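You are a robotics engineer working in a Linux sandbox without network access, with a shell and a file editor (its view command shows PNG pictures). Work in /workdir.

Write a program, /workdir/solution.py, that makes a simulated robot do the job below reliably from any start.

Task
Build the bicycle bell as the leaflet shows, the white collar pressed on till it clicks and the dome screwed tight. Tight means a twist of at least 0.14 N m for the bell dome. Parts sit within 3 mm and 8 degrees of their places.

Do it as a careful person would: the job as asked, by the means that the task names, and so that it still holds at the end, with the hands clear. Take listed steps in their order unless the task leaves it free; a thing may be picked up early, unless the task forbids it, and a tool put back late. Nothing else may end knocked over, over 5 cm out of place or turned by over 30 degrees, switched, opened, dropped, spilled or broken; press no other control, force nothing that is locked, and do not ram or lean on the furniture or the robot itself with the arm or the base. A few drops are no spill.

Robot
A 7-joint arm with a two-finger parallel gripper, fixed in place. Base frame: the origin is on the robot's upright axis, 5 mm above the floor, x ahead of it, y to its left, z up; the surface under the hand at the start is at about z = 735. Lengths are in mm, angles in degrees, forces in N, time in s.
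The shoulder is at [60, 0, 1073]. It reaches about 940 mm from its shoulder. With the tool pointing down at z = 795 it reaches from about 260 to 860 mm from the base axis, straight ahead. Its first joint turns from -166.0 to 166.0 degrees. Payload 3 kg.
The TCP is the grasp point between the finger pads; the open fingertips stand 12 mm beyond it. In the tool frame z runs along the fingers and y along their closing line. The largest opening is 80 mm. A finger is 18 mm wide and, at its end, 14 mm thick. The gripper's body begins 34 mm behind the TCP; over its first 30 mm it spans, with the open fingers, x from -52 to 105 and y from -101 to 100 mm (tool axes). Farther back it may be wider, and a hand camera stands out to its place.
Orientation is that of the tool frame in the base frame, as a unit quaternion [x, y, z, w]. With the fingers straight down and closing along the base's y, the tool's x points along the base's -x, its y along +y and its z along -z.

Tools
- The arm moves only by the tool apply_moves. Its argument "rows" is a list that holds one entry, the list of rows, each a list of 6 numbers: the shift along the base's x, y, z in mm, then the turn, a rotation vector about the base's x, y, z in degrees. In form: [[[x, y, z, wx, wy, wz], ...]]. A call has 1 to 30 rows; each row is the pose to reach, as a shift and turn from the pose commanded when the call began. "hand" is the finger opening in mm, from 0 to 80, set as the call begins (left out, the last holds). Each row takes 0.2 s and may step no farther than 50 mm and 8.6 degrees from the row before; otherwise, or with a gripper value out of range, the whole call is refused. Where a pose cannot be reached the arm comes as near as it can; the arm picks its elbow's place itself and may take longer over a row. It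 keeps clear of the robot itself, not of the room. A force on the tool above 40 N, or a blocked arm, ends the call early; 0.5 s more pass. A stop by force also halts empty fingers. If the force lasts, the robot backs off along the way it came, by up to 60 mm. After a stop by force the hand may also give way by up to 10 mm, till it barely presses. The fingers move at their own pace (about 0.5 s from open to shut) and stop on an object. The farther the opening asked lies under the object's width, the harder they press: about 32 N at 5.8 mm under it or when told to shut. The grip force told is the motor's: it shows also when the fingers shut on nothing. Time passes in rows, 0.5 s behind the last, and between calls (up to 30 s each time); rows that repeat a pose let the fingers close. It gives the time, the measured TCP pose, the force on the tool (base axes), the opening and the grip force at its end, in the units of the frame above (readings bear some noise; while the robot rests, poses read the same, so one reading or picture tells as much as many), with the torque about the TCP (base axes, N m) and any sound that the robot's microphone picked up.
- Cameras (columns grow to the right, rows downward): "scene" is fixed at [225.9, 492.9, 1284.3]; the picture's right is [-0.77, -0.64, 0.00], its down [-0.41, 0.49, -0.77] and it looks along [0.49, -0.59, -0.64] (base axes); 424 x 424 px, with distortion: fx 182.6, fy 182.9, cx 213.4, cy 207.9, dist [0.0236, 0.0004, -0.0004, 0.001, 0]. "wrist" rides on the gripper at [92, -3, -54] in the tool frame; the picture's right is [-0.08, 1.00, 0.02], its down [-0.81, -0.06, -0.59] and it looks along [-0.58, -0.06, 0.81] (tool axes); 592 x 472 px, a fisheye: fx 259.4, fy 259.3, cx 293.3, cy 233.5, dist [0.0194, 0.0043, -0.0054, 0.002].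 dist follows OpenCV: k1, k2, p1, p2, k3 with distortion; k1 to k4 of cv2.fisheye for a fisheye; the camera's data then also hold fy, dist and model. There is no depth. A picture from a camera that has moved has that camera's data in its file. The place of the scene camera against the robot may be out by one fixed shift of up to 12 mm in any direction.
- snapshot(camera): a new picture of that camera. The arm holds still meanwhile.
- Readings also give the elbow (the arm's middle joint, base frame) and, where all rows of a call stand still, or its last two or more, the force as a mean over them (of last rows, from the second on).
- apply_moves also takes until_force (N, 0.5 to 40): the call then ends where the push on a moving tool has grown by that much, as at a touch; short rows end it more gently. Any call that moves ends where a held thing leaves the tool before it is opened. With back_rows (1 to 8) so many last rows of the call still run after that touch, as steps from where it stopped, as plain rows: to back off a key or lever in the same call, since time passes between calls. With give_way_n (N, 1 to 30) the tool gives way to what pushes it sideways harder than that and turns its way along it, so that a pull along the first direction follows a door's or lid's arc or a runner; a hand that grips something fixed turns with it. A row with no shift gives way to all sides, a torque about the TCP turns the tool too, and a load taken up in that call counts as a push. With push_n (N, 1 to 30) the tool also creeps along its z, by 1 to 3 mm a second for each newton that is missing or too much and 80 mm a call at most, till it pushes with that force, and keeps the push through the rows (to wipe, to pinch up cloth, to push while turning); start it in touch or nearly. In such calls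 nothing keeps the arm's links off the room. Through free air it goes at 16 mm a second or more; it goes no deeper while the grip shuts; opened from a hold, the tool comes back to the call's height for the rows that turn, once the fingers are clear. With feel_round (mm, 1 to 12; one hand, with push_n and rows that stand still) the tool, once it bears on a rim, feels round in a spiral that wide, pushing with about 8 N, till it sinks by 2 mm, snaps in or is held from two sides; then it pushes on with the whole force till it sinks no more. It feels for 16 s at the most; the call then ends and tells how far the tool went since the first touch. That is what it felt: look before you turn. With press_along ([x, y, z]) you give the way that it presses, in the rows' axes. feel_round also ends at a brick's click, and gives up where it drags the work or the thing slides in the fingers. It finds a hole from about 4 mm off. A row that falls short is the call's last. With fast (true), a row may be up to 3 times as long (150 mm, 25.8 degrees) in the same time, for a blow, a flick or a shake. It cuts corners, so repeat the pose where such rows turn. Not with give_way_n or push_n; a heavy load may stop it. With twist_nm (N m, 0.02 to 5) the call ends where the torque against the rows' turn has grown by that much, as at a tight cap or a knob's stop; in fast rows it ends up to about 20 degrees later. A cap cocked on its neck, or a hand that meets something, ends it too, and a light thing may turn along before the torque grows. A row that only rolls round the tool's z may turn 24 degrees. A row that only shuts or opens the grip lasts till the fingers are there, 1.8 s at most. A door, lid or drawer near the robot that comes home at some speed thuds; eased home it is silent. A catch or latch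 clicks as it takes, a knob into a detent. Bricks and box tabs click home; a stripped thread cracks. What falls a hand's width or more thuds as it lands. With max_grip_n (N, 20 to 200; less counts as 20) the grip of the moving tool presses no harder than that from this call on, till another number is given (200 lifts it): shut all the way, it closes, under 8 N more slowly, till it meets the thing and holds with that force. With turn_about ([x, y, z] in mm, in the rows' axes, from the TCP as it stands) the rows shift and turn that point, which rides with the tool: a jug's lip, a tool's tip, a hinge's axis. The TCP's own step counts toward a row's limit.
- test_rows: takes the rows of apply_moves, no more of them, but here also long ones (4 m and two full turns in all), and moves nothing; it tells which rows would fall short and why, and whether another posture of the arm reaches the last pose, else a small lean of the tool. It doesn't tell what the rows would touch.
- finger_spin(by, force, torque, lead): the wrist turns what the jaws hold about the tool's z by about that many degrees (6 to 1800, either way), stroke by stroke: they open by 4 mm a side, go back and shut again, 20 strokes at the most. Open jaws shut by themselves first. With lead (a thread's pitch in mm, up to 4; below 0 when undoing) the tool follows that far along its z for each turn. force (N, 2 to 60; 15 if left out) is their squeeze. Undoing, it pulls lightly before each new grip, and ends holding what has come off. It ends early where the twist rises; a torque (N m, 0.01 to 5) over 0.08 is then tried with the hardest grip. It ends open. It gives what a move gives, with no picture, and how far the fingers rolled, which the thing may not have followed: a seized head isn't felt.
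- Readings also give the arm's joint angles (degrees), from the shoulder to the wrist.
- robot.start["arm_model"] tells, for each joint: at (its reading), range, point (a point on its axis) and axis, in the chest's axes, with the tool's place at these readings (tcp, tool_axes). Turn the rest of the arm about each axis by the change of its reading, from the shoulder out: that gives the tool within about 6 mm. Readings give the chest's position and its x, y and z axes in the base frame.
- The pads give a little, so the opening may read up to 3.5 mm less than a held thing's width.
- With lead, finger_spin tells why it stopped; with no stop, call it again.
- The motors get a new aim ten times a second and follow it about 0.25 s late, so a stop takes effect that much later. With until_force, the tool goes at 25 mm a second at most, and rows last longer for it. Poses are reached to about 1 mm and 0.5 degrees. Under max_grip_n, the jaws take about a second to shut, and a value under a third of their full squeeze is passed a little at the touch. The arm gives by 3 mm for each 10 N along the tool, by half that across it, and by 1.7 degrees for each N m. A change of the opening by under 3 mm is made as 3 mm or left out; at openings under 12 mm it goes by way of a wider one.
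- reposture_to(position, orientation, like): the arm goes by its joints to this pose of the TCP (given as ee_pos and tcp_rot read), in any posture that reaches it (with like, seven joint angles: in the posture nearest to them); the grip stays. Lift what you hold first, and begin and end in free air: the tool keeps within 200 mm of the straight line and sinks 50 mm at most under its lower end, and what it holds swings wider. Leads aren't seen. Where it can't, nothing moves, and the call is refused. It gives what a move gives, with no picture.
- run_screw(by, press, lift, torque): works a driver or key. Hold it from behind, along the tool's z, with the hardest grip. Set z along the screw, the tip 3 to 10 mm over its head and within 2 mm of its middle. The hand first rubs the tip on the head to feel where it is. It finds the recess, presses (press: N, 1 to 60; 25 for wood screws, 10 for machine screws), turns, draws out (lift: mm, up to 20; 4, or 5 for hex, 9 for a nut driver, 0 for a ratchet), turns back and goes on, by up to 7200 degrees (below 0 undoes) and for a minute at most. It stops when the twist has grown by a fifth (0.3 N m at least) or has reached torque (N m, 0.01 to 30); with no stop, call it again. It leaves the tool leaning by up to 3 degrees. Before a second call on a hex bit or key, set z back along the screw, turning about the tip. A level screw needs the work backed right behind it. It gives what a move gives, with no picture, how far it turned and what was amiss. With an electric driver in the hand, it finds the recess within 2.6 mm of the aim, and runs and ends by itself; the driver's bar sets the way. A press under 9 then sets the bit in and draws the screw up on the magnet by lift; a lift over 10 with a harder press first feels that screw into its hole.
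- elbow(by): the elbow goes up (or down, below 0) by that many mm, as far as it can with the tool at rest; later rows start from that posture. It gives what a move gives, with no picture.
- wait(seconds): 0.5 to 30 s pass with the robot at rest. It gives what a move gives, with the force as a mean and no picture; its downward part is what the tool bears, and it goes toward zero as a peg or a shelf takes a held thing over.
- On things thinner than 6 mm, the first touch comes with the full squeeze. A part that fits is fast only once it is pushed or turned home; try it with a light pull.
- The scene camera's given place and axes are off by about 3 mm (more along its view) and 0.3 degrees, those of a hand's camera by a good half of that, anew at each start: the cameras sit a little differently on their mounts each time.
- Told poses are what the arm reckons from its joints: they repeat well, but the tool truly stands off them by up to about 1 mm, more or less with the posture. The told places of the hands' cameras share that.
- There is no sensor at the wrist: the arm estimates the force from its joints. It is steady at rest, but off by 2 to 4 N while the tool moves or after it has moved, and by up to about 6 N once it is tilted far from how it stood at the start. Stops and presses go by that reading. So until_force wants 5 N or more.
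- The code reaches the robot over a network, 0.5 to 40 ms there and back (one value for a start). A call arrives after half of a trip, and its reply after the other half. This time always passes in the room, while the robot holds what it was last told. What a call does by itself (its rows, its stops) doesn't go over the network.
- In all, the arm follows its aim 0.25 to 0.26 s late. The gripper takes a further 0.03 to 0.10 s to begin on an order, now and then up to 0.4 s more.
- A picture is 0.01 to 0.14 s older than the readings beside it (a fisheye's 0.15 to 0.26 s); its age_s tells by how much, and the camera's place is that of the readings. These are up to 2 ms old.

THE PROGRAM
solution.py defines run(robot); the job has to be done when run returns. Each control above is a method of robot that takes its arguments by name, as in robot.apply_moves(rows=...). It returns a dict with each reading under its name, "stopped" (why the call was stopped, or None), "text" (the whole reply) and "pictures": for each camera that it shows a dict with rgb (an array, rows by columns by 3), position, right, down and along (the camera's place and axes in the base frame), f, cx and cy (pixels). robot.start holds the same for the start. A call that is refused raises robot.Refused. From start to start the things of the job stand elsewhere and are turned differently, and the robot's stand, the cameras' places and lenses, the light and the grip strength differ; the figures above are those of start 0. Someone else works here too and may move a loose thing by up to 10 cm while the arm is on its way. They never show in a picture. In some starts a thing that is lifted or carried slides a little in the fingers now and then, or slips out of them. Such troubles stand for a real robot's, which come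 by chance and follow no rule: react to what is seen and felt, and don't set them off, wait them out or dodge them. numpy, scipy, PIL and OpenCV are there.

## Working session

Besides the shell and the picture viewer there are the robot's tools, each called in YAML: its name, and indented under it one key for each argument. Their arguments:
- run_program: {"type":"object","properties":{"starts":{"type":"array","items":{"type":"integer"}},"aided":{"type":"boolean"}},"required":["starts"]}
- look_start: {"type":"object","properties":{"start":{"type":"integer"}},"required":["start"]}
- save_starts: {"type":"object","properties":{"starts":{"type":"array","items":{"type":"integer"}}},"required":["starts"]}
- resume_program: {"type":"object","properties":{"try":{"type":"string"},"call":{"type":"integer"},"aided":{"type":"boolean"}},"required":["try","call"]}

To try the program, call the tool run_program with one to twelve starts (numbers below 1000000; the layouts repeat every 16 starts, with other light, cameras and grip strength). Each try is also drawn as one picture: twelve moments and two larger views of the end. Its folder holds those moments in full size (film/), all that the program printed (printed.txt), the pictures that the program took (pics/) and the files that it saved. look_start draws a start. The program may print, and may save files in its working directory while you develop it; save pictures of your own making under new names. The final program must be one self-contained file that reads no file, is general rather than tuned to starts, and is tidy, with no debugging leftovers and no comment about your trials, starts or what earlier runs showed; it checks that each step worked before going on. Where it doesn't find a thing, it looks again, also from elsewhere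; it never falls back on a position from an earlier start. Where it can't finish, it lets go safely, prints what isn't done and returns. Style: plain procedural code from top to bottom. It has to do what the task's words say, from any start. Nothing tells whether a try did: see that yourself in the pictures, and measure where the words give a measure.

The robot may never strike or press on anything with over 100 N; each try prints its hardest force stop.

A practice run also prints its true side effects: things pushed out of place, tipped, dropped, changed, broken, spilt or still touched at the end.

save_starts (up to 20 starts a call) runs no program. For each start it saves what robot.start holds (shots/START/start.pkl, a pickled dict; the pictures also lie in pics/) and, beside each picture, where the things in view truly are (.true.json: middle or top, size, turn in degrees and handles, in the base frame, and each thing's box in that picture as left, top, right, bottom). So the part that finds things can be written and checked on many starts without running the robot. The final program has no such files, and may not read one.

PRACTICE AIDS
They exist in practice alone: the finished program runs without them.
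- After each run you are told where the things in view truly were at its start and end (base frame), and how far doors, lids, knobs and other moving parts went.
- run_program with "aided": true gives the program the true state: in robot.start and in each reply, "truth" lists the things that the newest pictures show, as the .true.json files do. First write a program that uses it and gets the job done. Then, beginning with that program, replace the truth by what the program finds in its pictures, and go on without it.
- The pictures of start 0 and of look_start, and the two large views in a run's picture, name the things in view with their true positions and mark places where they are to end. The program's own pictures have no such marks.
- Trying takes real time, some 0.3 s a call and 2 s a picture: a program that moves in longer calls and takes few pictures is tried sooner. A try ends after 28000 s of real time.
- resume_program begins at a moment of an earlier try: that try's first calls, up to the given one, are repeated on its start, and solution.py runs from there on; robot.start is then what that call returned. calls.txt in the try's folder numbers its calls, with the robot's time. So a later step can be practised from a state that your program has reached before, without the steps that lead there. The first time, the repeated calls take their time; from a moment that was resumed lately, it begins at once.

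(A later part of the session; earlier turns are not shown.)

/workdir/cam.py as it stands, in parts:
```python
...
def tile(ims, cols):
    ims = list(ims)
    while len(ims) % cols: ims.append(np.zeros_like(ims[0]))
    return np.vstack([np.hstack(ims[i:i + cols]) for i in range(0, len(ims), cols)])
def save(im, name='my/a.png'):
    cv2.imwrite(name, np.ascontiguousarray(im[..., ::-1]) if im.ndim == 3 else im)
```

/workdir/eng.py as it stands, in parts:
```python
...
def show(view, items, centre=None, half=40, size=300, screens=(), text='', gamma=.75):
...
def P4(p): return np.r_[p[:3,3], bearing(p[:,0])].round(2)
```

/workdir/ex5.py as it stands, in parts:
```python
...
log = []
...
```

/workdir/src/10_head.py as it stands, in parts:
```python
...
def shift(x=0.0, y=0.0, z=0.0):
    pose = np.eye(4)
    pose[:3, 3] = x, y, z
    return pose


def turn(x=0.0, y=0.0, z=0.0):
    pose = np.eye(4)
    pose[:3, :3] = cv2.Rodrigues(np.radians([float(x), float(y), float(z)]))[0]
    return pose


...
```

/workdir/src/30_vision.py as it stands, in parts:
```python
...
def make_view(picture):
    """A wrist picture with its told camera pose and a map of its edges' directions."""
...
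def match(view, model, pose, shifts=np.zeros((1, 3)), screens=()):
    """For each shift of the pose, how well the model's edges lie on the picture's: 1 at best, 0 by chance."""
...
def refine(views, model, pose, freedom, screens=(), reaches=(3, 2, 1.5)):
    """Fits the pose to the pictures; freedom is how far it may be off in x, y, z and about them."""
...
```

```bash
cd /workdir && ls && ls runs src my
```

```text
cam.py
eng.py
ex1.py
ex2.py
ex3.py
ex4.py
ex5.py
geo.py
lib0.py
mont.py
my
pics
rep.py
runs
shots
solution.py
src
start0
my:
a.png
m11.npy
m11b.npy
s0.png
w0.png
w1.png

runs:
002_start11
003_start11
004_start11
005_start11
006_start11
007_start11
008_start11
009_start11
010_start11
011_start11
012_start11
013_start11
014_start27
014_start43
015_start43

src:
10_head.py
20_models.py
30_vision.py
```

```bash
cd /workdir && cat src/10_head.py src/20_models.py src/30_vision.py eng.py
```

```text
"""Builds the bicycle bell: lever, gear, striker arm, two rings, collar, dome.

Things are found by fitting the edges of simple solid models to wrist pictures.
Poses are 4 x 4 matrices in the base frame; lengths are in mm, angles in degrees.
"""
import itertools

import cv2
import numpy as np
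from scipy.optimize import least_squares
from scipy.spatial import ConvexHull
from scipy.spatial.transform import Rotation

UP = np.array([0.0, 0.0, 1.0])


class GiveUp(Exception):
    """The job can't be carried on."""


# ---------------------------------------------------------------- poses

def shift(x=0.0, y=0.0, z=0.0):
    pose = np.eye(4)
    pose[:3, 3] = x, y, z
    return pose


def turn(x=0.0, y=0.0, z=0.0):
    pose = np.eye(4)
    pose[:3, :3] = cv2.Rodrigues(np.radians([float(x), float(y), float(z)]))[0]
    return pose


def nudged(pose, by=(0, 0, 0), about=(0, 0, 0)):
    """The pose shifted along, and turned on the spot about, the base axes."""
    result = turn(*about) @ pose
    result[:3, 3] = pose[:3, 3] + by
    return result


def apply(pose, points):
    return np.asarray(points, float) @ pose[:3, :3].T + pose[:3, 3]


def inverse(pose):
    return np.linalg.inv(pose)


def bearing(vector):
    return np.degrees(np.arctan2(vector[1], vector[0]))


def wrap(angle, period=360.0):
    return (angle + period / 2) % period - period / 2


def tilt_of(pose):
    return np.degrees(np.arccos(np.clip(pose[2, 2], -1, 1)))


# ---------------------------------------------------------------- solid models

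def polar(radius, angles):
    angles = np.radians(angles)
    return radius * np.stack([np.cos(angles), np.sin(angles)], -1)


def prism(outline, low, high):
    return np.array([(x, y, z) for x, y in outline for z in (low, high)], float)


def box(xs, ys, zs):
    return np.array(list(itertools.product(xs, ys, zs)), float)


def lathe(profile, at=(0, 0), sides=24):
    """A round body about an upright axis, from (radius, height) pairs."""
    angles = np.arange(sides) * 360 / sides
    return np.array([(x, y, z) for radius, z in profile
                     for x, y in polar(radius / np.cos(np.pi / sides), angles) + at])


def solid(pieces, circles=(), spacing=1.0):
    """Samples the edges of a union of convex pieces.

    circles are the mouths of holes: (radius, height, +1 on top or -1 beneath).
    """
    hulls = [ConvexHull(piece) for piece in pieces]
    planes = [np.unique(hull.equations.round(5), axis=0) for hull in hulls]
    samples = []
    for index, hull in enumerate(hulls):
        rows = []
        for face, others in enumerate(hull.neighbors):
            for corner, other in enumerate(others):
                one, two = hull.equations[[face, other], :3]
                if other > face and one @ two < 0.9999:
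                    a, b = hull.points[np.delete(hull.simplices[face], corner)]
                    length = np.linalg.norm(b - a)
                    count = max(1, round(length / spacing))
                    rows += [(a + (b - a) * (i + 0.5) / count, (b - a) / length, one, two) for i in range(count)]
        rows = np.array(rows)
        for other, side in itertools.product(planes[:index] + planes[index + 1:], (0.2, -0.2)):
            beside = rows[:, 0] + side * (rows[:, 2] - rows[:, 3])
            rows = rows[(beside @ other[:, :3].T + other[:, 3]).max(1) > 0]
        samples.append(rows)
    for radius, height, side in circles:
        samples.append(np.array([((radius * c, radius * s, height), (-s, c, 0), side * UP, np.zeros(3))
                                 for c, s in polar(1, np.arange(0, 360, 20))]))
    return {"edges": np.vstack(samples), "planes": planes, "corners": np.vstack(pieces)}


# The stand and the board have their origin on the board's top face, x along the bar, y toward the leaflet.
FLOOR = 62.4            # the dish's floor above the board
RIM = FLOOR + 4.0
PIN_TOP = FLOOR + 6.6
POST_TOP = FLOOR + 24.2
LEVER_PIN = (-13.0, -6.0)
GEAR_PIN = (0.0, 14.0)
ARM_PIN = 16.0

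DISH = solid(
    [lathe([(27.5, FLOOR - 2), (27.5, FLOOR)], sides=48),
     lathe([(2.5, FLOOR), (2.5, POST_TOP - 1.5), (1.3, POST_TOP)], sides=16)]
    + [lathe([(1.8, FLOOR), (1.8, PIN_TOP - 1.5), (0.8, PIN_TOP)], pin, 12) for pin in (LEVER_PIN, GEAR_PIN)]
    + [prism([*polar(26.0, [a, a + 8]), *polar(27.55, [a, a + 8])], FLOOR, RIM) for a in range(238, 566, 8)],
    spacing=2.0)
PLATE = solid([box((-60, 60), (-42, 42), (0, 20))], spacing=3.0)
BOARD = solid([box((-230, 230), (-120, 120), (-0.1, 0))], spacing=6.0)

# A part has its origin at the lower end of its bore.
LEVER = solid([lathe([(4.5, 0), (4.5, 6)]), box((-29, 0), (-3.5, 3.5), (0, 2.4)),
               box((-31, -28.5), (-7, 7), (0, 12)), prism([(0, -2), (0, 2), *polar(19.5, [-6, 6, 18, 30])], 0, 2.4)],
              [(2.3, 6, 1), (2.3, 0, -1)])
GEAR = solid([lathe([(9.7, 3), (9.7, 6.2)], sides=48), lathe([(3.7, 0), (3.7, 3)])], [(2.1, 6.2, 1), (2.1, 0, -1)])
ARM = solid([box((-21.5, 21.5), (-4.9, 4.9), (8, 10)), lathe([(6, 8), (6, 10)]), lathe([(4.7, 0), (4.7, 8)])]
            + [lathe([(1.6, 10), (1.6, 14.8), (0.7, 16)], (x, 0), 10) for x in (-ARM_PIN, ARM_PIN)],
            [(2.7, 10, 1), (2.7, 0, -1)])
RING = solid([lathe([(6.5, 0), (6.5, 4)], sides=40)], [(2.3, 4, 1), (2.3, 0, -1)])
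COLLAR = solid([lathe([(6, 0), (6, 7)], sides=40)], [(2.6, 7, 1), (2.6, 0, -1)])
DOME = solid([lathe([(29, 0), (29, 7.5), (28.3, 10), (26.8, 13.3), (24.8, 16), (21.5, 18.8), (16, 21), (8, 22.2)],
                    sides=72)], spacing=3.0)


# ---------------------------------------------------------------- pictures

def make_view(picture):
    """A wrist picture with its told camera pose and a map of its edges' directions."""
    told = np.eye(4)
    told[:3] = np.transpose([picture[key] for key in ("right", "down", "along", "position")])
    rgb = np.asarray(picture["rgb"], np.float32)
    tone = cv2.GaussianBlur(16 * np.sqrt(rgb + 8), (0, 0), 0.7)
    gx, gy = (cv2.Sobel(tone, cv2.CV_32F, dx, 1 - dx) / 8 for dx in (1, 0))
    xx, xy, yy = (gx * gx).sum(2), (gx * gy).sum(2), (gy * gy).sum(2)
    grain = np.dstack([xx - yy, 2 * xy]) / (xx + yy + 25)[..., None]
    return {"told": told, "pose": told, "rgb": rgb, "tone": tone, "grain": grain,
            "focal": np.array([picture["f"], picture["fy"]]), "centre": np.array([picture["cx"], picture["cy"]]),
            "dist": np.r_[np.asarray(picture["dist"])[::-1], 1.0]}


def project(view, points):
    local = (points - view["pose"][:3, 3]) @ view["pose"][:3, :3]
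    radius = np.hypot(local[..., 0], local[..., 1]) + 1e-9
    angle = np.arctan2(radius, local[..., 2])
    scale = angle * np.polyval(view["dist"], angle * angle) / radius
    return local[..., :2] * scale[..., None] * view["focal"] + view["centre"]


def sample(image, pixels, how=cv2.INTER_LINEAR):
    return cv2.remap(image, pixels.astype(np.float32), None, how)


def hidden(points, eye, model, pose):
    """Which of the points the model hides from the eye."""
    points, eye = apply(inverse(pose), points), apply(inverse(pose), eye)
    result = np.zeros(len(points), bool)
    for planes in model["planes"]:
        height = points @ planes[:, :3].T + planes[:, 3] + 0.1
        slope = (eye - points) @ planes[:, :3].T + 1e-12
        cut = -height / slope
        result |= np.where(slope < 0, cut, 0).max(1, initial=0) < np.where(slope > 0, cut, 1).min(1, initial=1)
    return result


def seen_edges(view, model, pose, screens=()):
    """The model's edge samples that show in the view, past the (model, pose) screens."""
    eye = view["pose"][:3, 3]
    edges = model["edges"]
    facing = np.einsum("nkc,nc->nk", edges[:, 2:], apply(inverse(pose), eye) - edges[:, 0]) > 0
    sharp = (edges[:, 2] * edges[:, 3]).sum(1) < 0.65
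    edges = edges[(facing[:, 0] != facing[:, 1]) | (facing.all(1) & sharp)]
    for screen in [(model, pose), *screens]:
        edges = edges[~hidden(apply(pose, edges[:, 0]), eye, *screen)]
    pixels = project(view, apply(pose, edges[:, 0]))
    inside = ((pixels > 3) & (pixels < np.array(view["rgb"].shape[1::-1]) - 4)).all(1)
    return edges[inside & (np.linalg.norm(pixels - view["centre"], axis=1) < 285)]


def trace(view, edges, pose):
    """Where edge samples lie in the picture, and their normals there."""
    pixels = project(view, apply(pose, edges[:, 0]))
    along = project(view, apply(pose, edges[:, 0] + 0.1 * edges[:, 1])) - pixels
    along /= np.linalg.norm(along, axis=1, keepdims=True) + 1e-9
    return pixels, along[:, ::-1] * [1, -1]


def match(view, model, pose, shifts=np.zeros((1, 3)), screens=()):
    """For each shift of the pose, how well the model's edges lie on the picture's: 1 at best, 0 by chance."""
    edges = seen_edges(view, model, pose, screens)
    if len(edges) < 12:
        return np.zeros(len(shifts))
    nx, ny = trace(view, edges, pose)[1].T
    grain = sample(view["grain"], project(view, apply(pose, edges[:, 0]) + shifts[:, None]))
    return (grain[..., 0] * (nx * nx - ny * ny) + grain[..., 1] * 2 * nx * ny).mean(1)


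def grid(reach, step, heights=(0,)):
    steps = np.arange(-round(reach / step), round(reach / step) + 1) * step
    return box(steps, steps, heights)


def search(views, model, poses, shifts, screens=()):
    """The best of the poses at the best of the shifts, as (score, pose)."""
    scores = np.array([sum(match(view, model, pose, shifts, screens) for view in views) for pose in poses])
    which, where = np.unravel_index(scores.argmax(), scores.shape)
    return scores.max() / len(views), nudged(poses[which], shifts[where])


def snap_edges(view, model, pose, reach, screens=()):
    """Pairs the model's edge samples with the picture's edges within reach pixels."""
    edges = seen_edges(view, model, pose, screens)
    if not len(edges):
        return edges[:, 0], np.zeros((0, 2)), np.zeros((0, 2))
    pixels, normals = trace(view, edges, pose)
    steps = np.arange(-reach - 1, reach + 1.01, 0.25)
    profile = sample(view["tone"], pixels[:, None] + steps[:, None] * normals[:, None], cv2.INTER_CUBIC)
    slope = np.linalg.norm(profile[:, 6:] - profile[:, :-6], axis=2)
    before, here, after, steps = slope[:, :-2], slope[:, 1:-1], slope[:, 2:], steps[4:-4]
    merit = (here >= before) * (here > after) * here / (here + 12) * np.exp(-(steps / reach) ** 2)
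    offsets = steps + 0.125 * (before - after) / np.minimum(before - 2 * here + after, -1e-6)
    best = np.arange(len(edges)), merit.argmax(1)
    found = pixels + np.clip(offsets[best], -reach, reach)[:, None] * normals
    return edges[:, 0], found, normals * merit[best][:, None]


def misfit(view, pose, pairs):
    points, found, normals = pairs
    return ((project(view, apply(pose, points)) - found) * normals).sum(1)


def refine(views, model, pose, freedom, screens=(), reaches=(3, 2, 1.5)):
    """Fits the pose to the pictures; freedom is how far it may be off in x, y, z and about them."""
    freedom, change = np.array(freedom, float), np.zeros(6)

    def posed(change):
        return nudged(pose, *np.split(change * freedom, 2))

    for reach in reaches:
        pairs = [snap_edges(view, model, posed(change), reach, screens) for view in views]
        change = least_squares(
            lambda c: np.concatenate([0.5 * c] + [misfit(v, posed(c), p) for v, p in zip(views, pairs)]),
            change, loss="soft_l1", f_scale=0.3, max_nfev=12).x
    score = np.mean([match(view, model, posed(change), screens=screens) for view in views])
    return score, posed(change)


def blueness(rgb):
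    return np.clip(((rgb[..., 2] - rgb[..., 0]) / (rgb[..., 2] + rgb[..., 0] + 20) - 0.03) / 0.08, 0, 1)


def find_board(view, height):
    """The blue board's pose in a wide view, as (score, pose)."""
    cell = 6.0
    steps = np.arange(-110, 111) * cell
    ground = box(steps, steps, [0]).reshape(len(steps), -1, 3) + [*view["pose"][:2, 3], height]
    blue = blueness(sample(view["rgb"], project(view, ground)))
    best = (-1, None)
    for yaw in range(0, 180, 3):
        x, y = np.abs(apply(turn(z=-yaw), grid(300, cell))[:, :2].T.reshape(2, 101, 101))
        inner, outer = (x < 230) & (y < 120), (x < 260) & (y < 150)
        scores = cv2.filter2D(blue, -1, inner / inner.sum() - (outer & ~inner) / (outer & ~inner).sum(),
                              borderType=cv2.BORDER_CONSTANT)
        if scores.max() > best[0]:
            middle = ground.reshape(-1, 3)[scores.argmax()]
            facing = bearing(middle) - 90
            best = scores.max(), shift(*middle) @ turn(z=facing + wrap(yaw - facing, 180))
    score, pose = refine([view], BOARD, best[1], (30, 30, 30, 0, 0, 5), reaches=(10, 7, 4, 2))
    return min(score, best[0]), pose


import glob, pickle, json, time
for _f in sorted(glob.glob('/workdir/src/[0-8]*.py')): exec(compile(open(_f).read(), _f, 'exec'))
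np.set_printoptions(suppress=True, precision=2, linewidth=170)
from cam import tile, save
def show(view, items, centre=None, half=40, size=300, screens=(), text='', gamma=.75):
    centre = items[0][1][:3,3] if centre is None else np.array(centre,float)
    u, v = np.round(project(view, centre)); s = size / 2 / half
    M = np.array([[1 / s, 0, u - half - .5 + .5 / s], [0, 1 / s, v - half - .5 + .5 / s]])
    im = cv2.warpAffine((255*(view['rgb']/255)**gamma).astype(np.uint8), M, (size, size), flags=cv2.INTER_CUBIC | cv2.WARP_INVERSE_MAP)
    for (m, p), col in zip(items, itertools.cycle([(0,255,0),(255,0,255),(255,255,0),(0,255,255)])):
        for q in (project(view, apply(p, seen_edges(view, m, p, screens)[:, 0])) - [u - half - .5, v - half - .5]) * s - .5:
            cv2.circle(im, tuple(np.round(q).astype(int)), 0 if s<2 else 1, col, -1)
    cv2.putText(im, text, (3, 14), 0, .45, (255, 255, 0), 1)
    return im
def P4(p): return np.r_[p[:3,3], bearing(p[:,0])].round(2)
```

```bash
cd /workdir && cat lib0.py ex2.py ex3.py cam.py
```

```text
import pickle
import numpy as np
import cv2
from scipy.spatial.transform import Rotation as Rot

S = {}

def note(r):
    S['r'] = r
    S['p'] = np.array(r['ee_pos'], float)
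    S['R'] = Rot.from_quat(r['tcp_rot']).as_matrix()
    known = ('clock', 'ee_pos', 'tcp_rot', 'force', 'wrist_torque', 'grip_width', 'grasp_force', 'joint', 'elbow', 'chest', 'mean force')
    extra = [l for l in r['text'].split('\n') if not l.startswith(known)]
    if extra: print('EXTRA', r['clock'], extra)
    if r['stopped']: print('STOP', r['clock'], r['stopped'])
    return r

def down(yaw, tilt=0.0):
    return (Rot.from_euler('z', yaw, degrees=True) * Rot.from_euler('y', 180 - tilt, degrees=True)).as_matrix()

def move(robot, p, R=None, step=30.0, astep=5.0, hold=0, gain=1.0, **kw):
    R = S['R'] if R is None else R
    d = (np.array(p, float) - S['p']) * gain
    w = Rot.from_matrix(R @ S['R'].T).as_rotvec(degrees=True) * gain
    n = int(max(1, np.ceil(np.linalg.norm(d) / step), np.ceil(np.linalg.norm(w) / astep), np.ceil(np.sqrt(np.linalg.norm(d) / 3))))
    n = min(n, 30 - hold)
    rows = [list(map(float, np.r_[d, w] * (1 - np.cos(np.pi * (i + 1) / n)) / 2)) for i in range(n)]
    rows += [rows[-1]] * hold
    return note(robot.apply_moves(rows=[rows], **kw))

def err(p, R):
    return np.r_[S['p'] - p, Rot.from_matrix(S['R'] @ R.T).as_rotvec(degrees=True)].round(2).tolist()
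EZ = np.array([0, 0, 1.0]); TIP = 12.5; B = 758.0; F = 820.4
BASE = np.array([628.6, 322.9]); EX = np.array([np.cos(np.radians(-77)), np.sin(np.radians(-77))]); EY = np.array([-EX[1], EX[0]])
log = []
def snap(robot, tag):
    note(robot.wait(seconds=0.5))
    log.append(dict(S['r'], tag=tag, **robot.snapshot(camera='wrist')))
    pickle.dump(log, open('log.pkl', 'wb'))
    print('  truth', tag, [(t['centre'], t['yaw'], t['tilt'], t['foot_top_z']) for t in log[-1]['truth'] if tag.split()[0] in t['name']])
def align(robot, p, R, ztol=1.0):
    move(robot, p, R, hold=4)
    for i in range(8):
        e = S['p'] - p
        if np.hypot(*e[:2]) < 0.3 + 0.03 * i and abs(e[2]) < ztol: break
        move(robot, p, R, hold=3, gain=0.8)
    print('  aligned', i, err(p, R))
def travel(robot, xy, R, **kw):
    move(robot, np.r_[S['p'][:2], 880]); move(robot, np.r_[xy, 880], R, **kw)
def pick(robot, name, xy, tip, yaw, w, back=0):
    R = down(yaw); g = np.r_[xy, tip + TIP] + back * R[:, 0]
    travel(robot, g[:2], R, hand=w + 10)
    move(robot, g + 15 * EZ, R); align(robot, g, R, 0.6)
    snap(robot, name + ' before')
    r = note(robot.apply_moves(rows=[[[0] * 6] * 7], hand=0, max_grip_n=30))
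    print(name, 'gripped', r['grip_width'], r['grasp_force'], r['force'], err(g, R))
    off = R.T @ (np.r_[xy, tip] - S['p']); off[1] = 0
    move(robot, g + 15 * EZ, R); snap(robot, name + ' lifted')
    return off
def place(robot, name, off, xy, tip, above, yaw, w, fmax=6):
    R = down(yaw); g = np.r_[xy, tip] - R @ off
    travel(robot, g[:2], R)
    align(robot, g + above * EZ, R); snap(robot, name + ' above')
    f0 = np.array(S['r']['force'])
    for k in range(45):
        e = g - S['p']
        r = note(robot.apply_moves(rows=[[[0.4 * e[0] * (k < 3), 0.4 * e[1] * (k < 3), -0.9, 0, 0, 0]] * 2]))
        f = np.array(r['force']) - f0
        print('   ', np.round(S['p'] - g, 1), f.round(1), r.get('sound', ''), [l for l in r['text'].split('\n') if 'click' in l])
        if f[2] > fmax or S['p'][2] < g[2] + .3: break
    snap(robot, name + ' down')
    if w is None: return
    if f[2] > 3: note(robot.apply_moves(rows=[[[0, 0, 0.3 * f[2] - 0.5, 0, 0, 0]] * 2]))
    note(robot.apply_moves(rows=[[[0] * 6] * 3], hand=w + 6))
    move(robot, S['p'] + 30 * EZ, R); move(robot, S['p'] - 20 * R[:, 0], R); snap(robot, name + ' placed')
def run(robot):
    note(robot.start)
    move(robot, [500, 400, 950], down(13))
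    off = pick(robot, 'lever', [533.8, 459.5], 769.2, -60.6, 9, 4)
    place(robot, 'lever', off, BASE - 13 * EX - 6 * EY, F + 2.8, 8, -77 + 61, 9)
    off = pick(robot, 'gear', [644.1, 434.4], 770.5, -57, 19)
    place(robot, 'gear', off, BASE + 14 * EY, F + 3.2, 8, 13, 19)
    off = pick(robot, 'arm', [630.1, 495.8], 773.3, -16.7, 43)
    place(robot, 'arm', off, BASE, F + 6, 26, 13, 43)
EZ = np.array([0, 0, 1.0]); TIP = 12.5; B = 758.0; F = 820.4
BASE = np.array([628.6, 322.9]); EX = np.array([np.cos(np.radians(-77)), np.sin(np.radians(-77))]); EY = np.array([-EX[1], EX[0]])
log = []
def snap(robot, tag):
    note(robot.wait(seconds=0.5))
    log.append(dict(S['r'], tag=tag, **robot.snapshot(camera='wrist')))
    pickle.dump(log, open('log.pkl', 'wb'))
    print('  truth', tag, [(t['centre'], t['yaw'], t['tilt'], t['foot_top_z']) for t in log[-1]['truth'] if tag.split()[0] in t['name']])
def align(robot, p, R, ztol=1.0):
    move(robot, p, R, hold=4)
    for i in range(8):
        e = S['p'] - p
        if np.hypot(*e[:2]) < 0.3 + 0.03 * i and abs(e[2]) < ztol: break
        move(robot, p, R, hold=3, gain=0.8)
def travel(robot, xy, R, **kw):
    move(robot, np.r_[S['p'][:2], 880]); move(robot, np.r_[xy, 880], R, **kw)
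def pick(robot, name, xy, tip, yaw, w, back=0):
    R = down(yaw); g = np.r_[xy, tip + TIP] + back * R[:, 0]
    travel(robot, g[:2], R, hand=w + 10)
    move(robot, g + 15 * EZ, R); align(robot, g, R, 0.6)
    r = note(robot.apply_moves(rows=[[[0] * 6] * 7], hand=0, max_grip_n=30))
    print(name, 'gripped', r['grip_width'], r['grasp_force'], r['force'], err(g, R))
    off = R.T @ (np.r_[xy, tip] - S['p']); off[1] = 0
    move(robot, g + 15 * EZ, R)
    return off
def place(robot, name, off, xy, tip, above, yaw, w, fmax=6):
    R = down(yaw); g = np.r_[xy, tip] - R @ off
    travel(robot, g[:2], R)
    align(robot, g + above * EZ, R); snap(robot, name + ' above')
    f0 = np.array(S['r']['force'])
    for k in range(45):
        e = g - S['p']
        r = note(robot.apply_moves(rows=[[[0.4 * e[0] * (k < 3), 0.4 * e[1] * (k < 3), -0.9, 0, 0, 0]] * 2]))
        f = np.array(r['force']) - f0
        if f[2] > 2.5: print('   ', r['clock'], np.round(S['p'] - g, 1), f.round(1))
        if f[2] > fmax or S['p'][2] < g[2] + .3: break
    snap(robot, name + ' down')
    if w is None: return
    if f[2] > 3: note(robot.apply_moves(rows=[[[0, 0, 0.3 * f[2] - 0.5, 0, 0, 0]] * 2]))
    note(robot.apply_moves(rows=[[[0] * 6] * 3], hand=w + 6))
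    move(robot, S['p'] + 30 * EZ, R); move(robot, S['p'] - 20 * R[:, 0], R); snap(robot, name + ' placed')
def run(robot):
    note(robot.start)
    move(robot, [500, 400, 950], down(13))
    off = pick(robot, 'lever', [533.8, 459.5], 769.2, -60.6, 9, 4)
    place(robot, 'lever', off, BASE - 13 * EX - 6 * EY, F + 2.8, 8, -77 + 61, 9)
    off = pick(robot, 'gear', [644.1, 434.4], 770.5, -57, 19)
    place(robot, 'gear', off, BASE + 14 * EY, F + 3.2, 8, 13, 19)
    off = pick(robot, 'arm', [630.1, 495.8], 773.3, -16.7, 43)
    place(robot, 'arm', off, BASE, F + 6, 26, 13, 43)

    off = pick(robot, 'ring', [601.5, 149.5], 768.3, 103, 13)
    place(robot, 'ring', off, BASE - 16 * EX, F + 10.3, 8, 103, 13)
    off = pick(robot, 'ring', [588.9, 204.1], 768.3, 83, 13)
    place(robot, 'ring', off, BASE + 16 * EX, F + 10.3, 8, 103, 13)
    off = pick(robot, 'collar', [689.8, 234.3], 770.5, 118, 12)
    place(robot, 'collar', off, BASE, F + 11.5, 17, 103, 12, 28)
    off = pick(robot, 'dome', [732.0, 149.4], 761, 103, 58)
    def tr(robot, xy, R, **kw):
        move(robot, np.r_[S['p'][:2], 885]); move(robot, np.r_[xy, 885], R, **kw)
    place(robot, 'dome', off, BASE, F + 3, 20, 28, None, 4)
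    for stroke in range(12):
        for k in range(5):
            r = note(robot.apply_moves(rows=[[[0, 0, 0, 0, 0, -a] for a in (4, 8, 12, 16, 20, 20)]], twist_nm=0.25))
            print(stroke, np.round(S['p'] - np.r_[BASE, F + 3 + TIP], 1), r['force'], r['wrist_torque'], r['joint angles'][6])
            if r['stopped']: break
        snap(robot, 'dome s')
        note(robot.apply_moves(rows=[[[0, 0, 0.3 * r['force'][2], 0, 0, 0]] * 2]))
        note(robot.apply_moves(rows=[[[0] * 6] * 3], hand=68))
        if r['stopped']: break
        align(robot, np.r_[BASE, S['p'][2]], down(28))
        note(robot.apply_moves(rows=[[[0] * 6] * 7], hand=0))
        note(robot.apply_moves(rows=[[[0, 0, -1.3, 0, 0, 0]] * 2]))
    move(robot, S['p'] + 50 * EZ); snap(robot, 'dome placed')
import numpy as np, cv2
def axes(c): return np.array([c['right'], c['down'], c['along']], float)
def project(c, P):
    Q = (np.asarray(P, float) - np.asarray(c['position'], float)) @ axes(c).T
    k = c['dist']
    if c['model'] == 'fisheye':
        r = np.hypot(Q[..., 0], Q[..., 1]) + 1e-9
        t = np.arctan2(r, Q[..., 2]); t2 = t * t
        s = t * (1 + t2 * (k[0] + t2 * (k[1] + t2 * (k[2] + t2 * k[3])))) / r
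        x, y = Q[..., 0] * s, Q[..., 1] * s
    else:
        a, b = Q[..., 0] / Q[..., 2], Q[..., 1] / Q[..., 2]; r2 = a * a + b * b
        s = 1 + r2 * (k[0] + r2 * (k[1] + r2 * k[4]))
        x = a * s + 2 * k[2] * a * b + k[3] * (r2 + 2 * a * a); y = b * s + k[2] * (r2 + 2 * b * b) + 2 * k[3] * a * b
    return np.stack([c['f'] * x + c['cx'], c['fy'] * y + c['cy']], -1)
def ray(c, uv):
    uv = np.asarray(uv, float)
    x = (uv[..., 0] - c['cx']) / c['f']; y = (uv[..., 1] - c['cy']) / c['fy']
    d = np.hypot(x, y) + 1e-12; t = d.copy(); k = c['dist']
    for _ in range(8):
        t2 = t * t; t = d / (1 + t2 * (k[0] + t2 * (k[1] + t2 * (k[2] + t2 * k[3]))))
    return np.stack([np.sin(t) * x / d, np.sin(t) * y / d, np.cos(t)], -1) @ axes(c)
def tri(cs, uvs):
    A = np.zeros((3, 3)); b = np.zeros(3)
    for c, uv in zip(cs, uvs):
        d = ray(c, uv); d /= np.linalg.norm(d); M = np.eye(3) - np.outer(d, d); A += M; b += M @ np.asarray(c['position'], float)
    p = np.linalg.solve(A, b)
    return p, [np.round(project(c, p) - uv, 1) for c, uv in zip(cs, uvs)]
def plane(c, o, ex, ey, w, h, res):
    u = (np.arange(int(w / res)) + .5) * res - w / 2; v = h / 2 - (np.arange(int(h / res)) + .5) * res
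    P = np.asarray(o, float) + u[None, :, None] * np.asarray(ex) + v[:, None, None] * np.asarray(ey)
    m = project(c, P).astype(np.float32)
    return cv2.remap(c['rgb'], m[..., 0], m[..., 1], cv2.INTER_CUBIC)
def crop(c, P, half, scale, grid=0):
    u, v = np.round(project(c, P)).astype(int)
    M = np.array([[1 / scale, 0, u - half - .5 + .5 / scale], [0, 1 / scale, v - half - .5 + .5 / scale]])
    n = int(2 * half * scale)
    im = cv2.warpAffine(c['rgb'], M, (n, n), flags=cv2.INTER_CUBIC | cv2.WARP_INVERSE_MAP)
    cv2.putText(im, f'{u-half},{v-half}', (3, 14), 0, .5, (255, 255, 0), 1)
    return im, lambda Q: (project(c, Q) - [u - half - .5, v - half - .5]) * scale - .5
def tile(ims, cols):
    ims = list(ims)
    while len(ims) % cols: ims.append(np.zeros_like(ims[0]))
    return np.vstack([np.hstack(ims[i:i + cols]) for i in range(0, len(ims), cols)])
def save(im, name='my/a.png'):
    cv2.imwrite(name, np.ascontiguousarray(im[..., ::-1]) if im.ndim == 3 else im)
```

View /workdir/start0/pics/000_wrist.png

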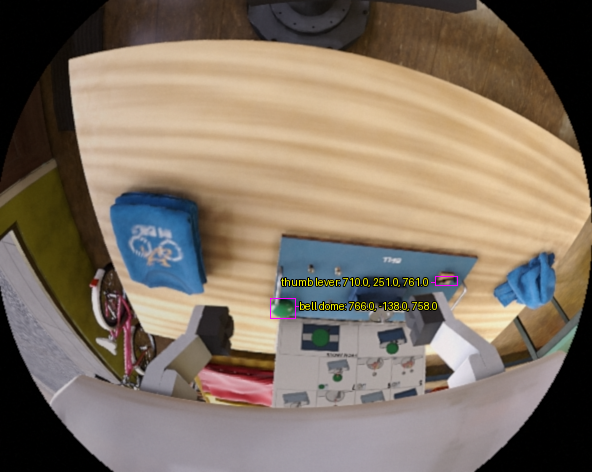

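```bash
cd /workdir && cat geo.py | head -80; python3 -c "
import json
print(json.dumps(json.load(open('shots/0/pics/000_scene.true.json')))[:3000])" ; ls shots/0 shots/0/pics; for r in 007 008 009 010 012; do python3 -c "
import pickle
L=pickle.load(open('runs/${r}_start11/log.pkl','rb')); print('$r',[l['tag'] for l in L])"; done
```

```text
import pickle, numpy as np, cv2
from cam import *
from scipy.spatial.transform import Rotation as Rot
from scipy.optimize import least_squares
def corr(c, m):
    A = axes(c); c = dict(c)
    c['position'] = np.asarray(c['position']) + m[:3] @ A
    B = Rot.from_rotvec(m[3:6], degrees=True).as_matrix().T @ A
    c['right'], c['down'], c['along'] = B
    return c
def circ(ctr, r, n=48, a0=0, a1=360):
    a = np.radians(np.linspace(a0, a1, n, endpoint=False)); u = np.stack([np.cos(a), np.sin(a), 0 * a], 1)
    return np.asarray(ctr) + r * u, np.stack([-u[:, 1], u[:, 0], 0 * a], 1)
def seg(a, b, n):
    a = np.array(a, float); b = np.array(b, float); t = (np.arange(n) + .5)[:, None] / n
    return a + t * (b - a), np.tile((b - a) / np.linalg.norm(b - a), (n, 1))
def edges(c, P, T, rng):
    uv = project(c, P); t = project(c, P + .1 * T) - uv; t /= np.linalg.norm(t, axis=1)[:, None]
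    n = np.stack([t[:, 1], -t[:, 0]], 1)
    s = np.arange(-rng - 1, rng + 1.01, .25)
    if 'lin' not in c: c['lin'] = (c['rgb'].astype(np.float32) / 255) ** 2.2
    prof = 0
    for k in (-1, 0, 1):
        m = (uv[:, None] + s[None, :, None] * n[:, None] + k * .7 * t[:, None]).astype(np.float32)
        prof = prof + cv2.remap(c['lin'], m[..., 0], m[..., 1], cv2.INTER_CUBIC) / 3
    g = np.linalg.norm(prof[:, 6:] - prof[:, :-6], axis=2); s = s[3:-3]
    pk = (g[:, 1:-1] >= g[:, :-2]) & (g[:, 1:-1] > g[:, 2:])
    sc = g[:, 1:-1] * pk * np.exp(-.5 * (s[1:-1] / (rng * .6)) ** 2)
    i = sc.argmax(1) + 1; r = np.arange(len(P))
    a, b, d = g[r, i - 1], g[r, i], g[r, i + 1]
    o = s[i] + .25 * np.clip(.5 * (a - d) / np.minimum(a - 2 * b + d, -1e-9), -1, 1)
    w = np.clip(sc.max(1) / (prof.mean((1, 2)) + .01) / .4, 0, 1)
    return uv + o[:, None] * n, n, w
def solve(model, x, rngs, prior=lambda x: []):
    for rng in rngs:
        obs = [edges(c, P, T, rng) for c, P, T in model(x)]
        f = lambda x: np.concatenate([((project(c, P) - q) * n).sum(1) * w for (c, P, T), (q, n, w) in zip(model(x), obs)] + [prior(x)])
        r = least_squares(f, x, loss='cauchy', f_scale=max(.3, rng * .2), max_nfev=15); x = r.x
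    print('median res', np.median(abs(r.fun)).round(3))
    return x
L5 = pickle.load(open('runs/007_start11/log.pkl', 'rb')); L3 = pickle.load(open('runs/003_start11/log.pkl', 'rb'))
W = lambda l: l['pictures']['wrist']
V = {n: [W(l) for l in L5 if l['tag'] == n] for n in ('lever', 'gear', 'arm', 'ring', 'collar', 'dome', 'base', 'fingers')}
V['board'] = [W(L3[i]) for i in (0, 3, 5, 8, 9)]
for vs in V.values():
    for c in vs: c['lin'] = (c['rgb'].astype(np.float32) / 255) ** 2.2
np.set_printoptions(suppress=True, precision=2, linewidth=150)
def shift(c, P, T, rng=10):
    uv = project(c, P); t = project(c, P + .1 * T) - uv; t /= np.linalg.norm(t, axis=1)[:, None]
    n = np.stack([t[:, 1], -t[:, 0]], 1)
    g = np.mgrid[-rng:rng:.2, -rng:rng:.2].reshape(2, -1).T
    im = c['rgb'].astype(np.float32)
    def at(o):
        m = (uv[None] + g[:, None] + o * n[None]).astype(np.float32); return cv2.remap(im, m[..., 0], m[..., 1], cv2.INTER_CUBIC)
    s = np.sqrt(np.linalg.norm(at(.8) - at(-.8), axis=2)).mean(1)
    return g[s.argmax()]
def grid(im,res,w,h,step=5,g=.7):
    im=(255*(im/255)**g).astype(np.uint8)
    for u in np.arange(-100,101,step):
        for v in np.arange(-100,101,step):
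            cv2.drawMarker(im,(int((w/2+u)/res),int((h/2-v)/res)),(255,0,0) if u==0 or v==0 else (0,255,0),0,5)
    return im
def fr(deg):
    a=np.radians(deg); return np.array([np.cos(a),np.sin(a),0]),np.array([-np.sin(a),np.cos(a),0]),np.array([0,0,1.])
{"time_s": 0.0, "things": [{"name": "thumb lever", "centre": [710.0, 251.0, 761.0], "size": [32.0, 49.0, 12.0], "yaw": -147.0, "tilt": 0, "foot_top_z": [755.0, 767.0], "box": [152, 224, 164, 233]}, {"name": "bell dome", "centre": [766.0, -138.0, 758.0], "size": [58.0, 58.0, 22.0], "yaw": -72.0, "tilt": 0, "foot_top_z": [747.0, 770.0], "box": [205, 179, 217, 187]}]}
shots/0:
pics
start.pkl

shots/0/pics:
000_scene.json
000_scene.png
000_scene.true.json
000_wrist.json
000_wrist.png
000_wrist.true.json
007 ['lever', 'lever', 'lever', 'lever', 'lever', 'lever', 'gear', 'gear', 'gear', 'gear', 'gear', 'gear', 'arm', 'arm', 'arm', 'arm', 'arm', 'arm', 'ring', 'ring', 'ring', 'ring', 'ring', 'ring', 'collar', 'collar', 'collar', 'collar', 'collar', 'collar', 'dome', 'dome', 'dome', 'dome', 'dome', 'dome', 'base', 'base', 'base', 'base', 'base', 'base', 'base', 'base', 'base', 'base', 'base', 'base', 'fingers', 'fingers', 'fingers', 'fingers']
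008 ['lever before', 'lever lifted', 'lever above', 'lever down', 'lever placed', 'gear before', 'gear lifted', 'gear above', 'gear down', 'gear placed', 'arm before', 'arm lifted', 'arm above', 'arm down', 'arm placed']
009 ['ring before', 'ring lifted', 'ring above', 'ring down', 'ring placed', 'ring before', 'ring lifted', 'ring above', 'ring down', 'ring placed', 'collar before', 'collar lifted', 'collar above', 'collar down', 'collar placed']
010 ['collar pre', 'collar pressed', 'collar after']
012 ['lever above', 'lever down', 'lever placed', 'gear above', 'gear down', 'gear placed', 'arm above', 'arm down', 'arm placed', 'ring above', 'ring down', 'ring placed', 'ring above', 'ring down', 'ring placed', 'collar above', 'collar down', 'collar placed', 'dome above', 'dome down', 'dome s', 'dome s', 'dome placed']
```

```bash
cd /workdir && cat > t1.py <<'E'
from eng import *
L=pickle.load(open('runs/007_start11/log.pkl','rb'))
m=np.load('my/m11b.npy'); print(m)
MOUNT=shift(*m[:3])@turn(*m[3:6])
def VW(l):
    v=make_view(l['pictures']['wrist']); v['pose']=v['told']@MOUNT
    v['tool']=np.eye(4); v['tool'][:3,:3]=Rotation.from_quat(l['tcp_rot']).as_matrix(); v['tool'][:3,3]=l['ee_pos']; v['width']=l['grip_width']
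    return v
V={}
for l in L: V.setdefault(l['tag'],[]).append(VW(l))
B=758
if __name__=='__main__':
  ims=[]
  for name,model,pose,fr in [('lever',LEVER,shift(533.8,459.5,B+8)@turn(z=-60.6),5),('gear',GEAR,shift(644.1,434.4,B+9),0),('arm',ARM,shift(630.1,495.8,B+9)@turn(z=-106.7),5),('ring',RING,shift(588.9,204.1,B+10),0),('collar',COLLAR,shift(689.8,234.3,B+10),0)]:
    t=time.time()
    s,p=refine(V[name],model,pose,(2,2,2,0,0,fr))
    print(name,s,P4(p),time.time()-t,[P4(v['tool']) for v in V[name]][:6])
    ims+=[show(v,[(model,p)],half=45 if name in('lever','arm') else 28,size=270,text='%.2f'%match(v,model,p)[0]) for v in V[name]]
  save(tile(ims,6))
E
python3 t1.py
```

```text
[  0.07   2.39  -1.95  -0.11  -0.05  -0.11 689.82 234.33 775.22 601.41 149.69 771.78 628.61 322.88 824.38  27.47]
lever 0.6763045703608576 [533.75 459.29 766.57 -61.11] 0.07842445373535156 [array([ 605.6,  482.8,  817.7, -166.9]), array([ 560.9 ,  473.3 ,  801.9 , -167.03]), array([ 553.4 ,  470.5 ,  799.4 , -167.03]), array([ 550.6 ,  490.5 ,  817.5 , -127.02]), array([558.7 , 452.3 , 816.9 , 153.29]), array([ 531.6 ,  466.3 ,  807.1 , -167.39])]
gear 0.5562578876470403 [644.22 434.46 767.16   0.  ] 0.048913002014160156 [array([ 717.3 ,  450.2 ,  815.2 , -167.26]), array([ 673.6 ,  440.8 ,  799.5 , -166.79]), array([ 665.6 ,  439.5 ,  798.  , -166.79]), array([ 662.5 ,  457.6 ,  815.6 , -127.28]), array([670.6 , 420.4 , 815.  , 152.93]), array([ 643.6 ,  434.4 ,  804.8 , -166.99])]
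arm 0.6855620698320184 [ 630.06  495.78  767.33 -106.65] 0.07079362869262695 [array([ 686.9 ,  507.5 ,  838.2 , -166.79]), array([ 659.9 ,  502.  ,  804.6 , -166.79]), array([ 652.7 ,  499.8 ,  803.6 , -167.26]), array([ 649.6 ,  518.9 ,  820.1 , -127.02]), array([657.5 , 481.7 , 819.5 , 153.18]), array([ 631.4 ,  495.1 ,  809.9 , -167.16])]
ring 0.7169006633665561 [588.92 204.13 768.33   0.  ] 0.04122114181518555 [array([ 675.2 ,  166.  ,  815.  , -167.03]), array([ 631.5 ,  155.9 ,  799.5 , -167.03]), array([ 623.9 ,  153.4 ,  798.  , -167.03]), array([ 619.6 ,  173.5 ,  815.2 , -127.13]), array([628.6 , 135.3 , 814.7 , 153.04]), array([ 602.2 ,  149.  ,  805.7 , -167.02])]
collar 0.8724512019339636 [689.85 234.34 768.19   0.  ] 0.040923357009887695 [array([ 763.7 ,  250.2 ,  817.9 , -167.26]), array([ 719.3 ,  241.  ,  802.2 , -166.67]), array([ 711.1 ,  238.5 ,  799.8 , -167.14]), array([ 708.1 ,  258.6 ,  816.7 , -127.18]), array([716.4 , 219.7 , 817.5 , 153.29]), array([ 690.5 ,  234.5 ,  806.5 , -167.23])]
```

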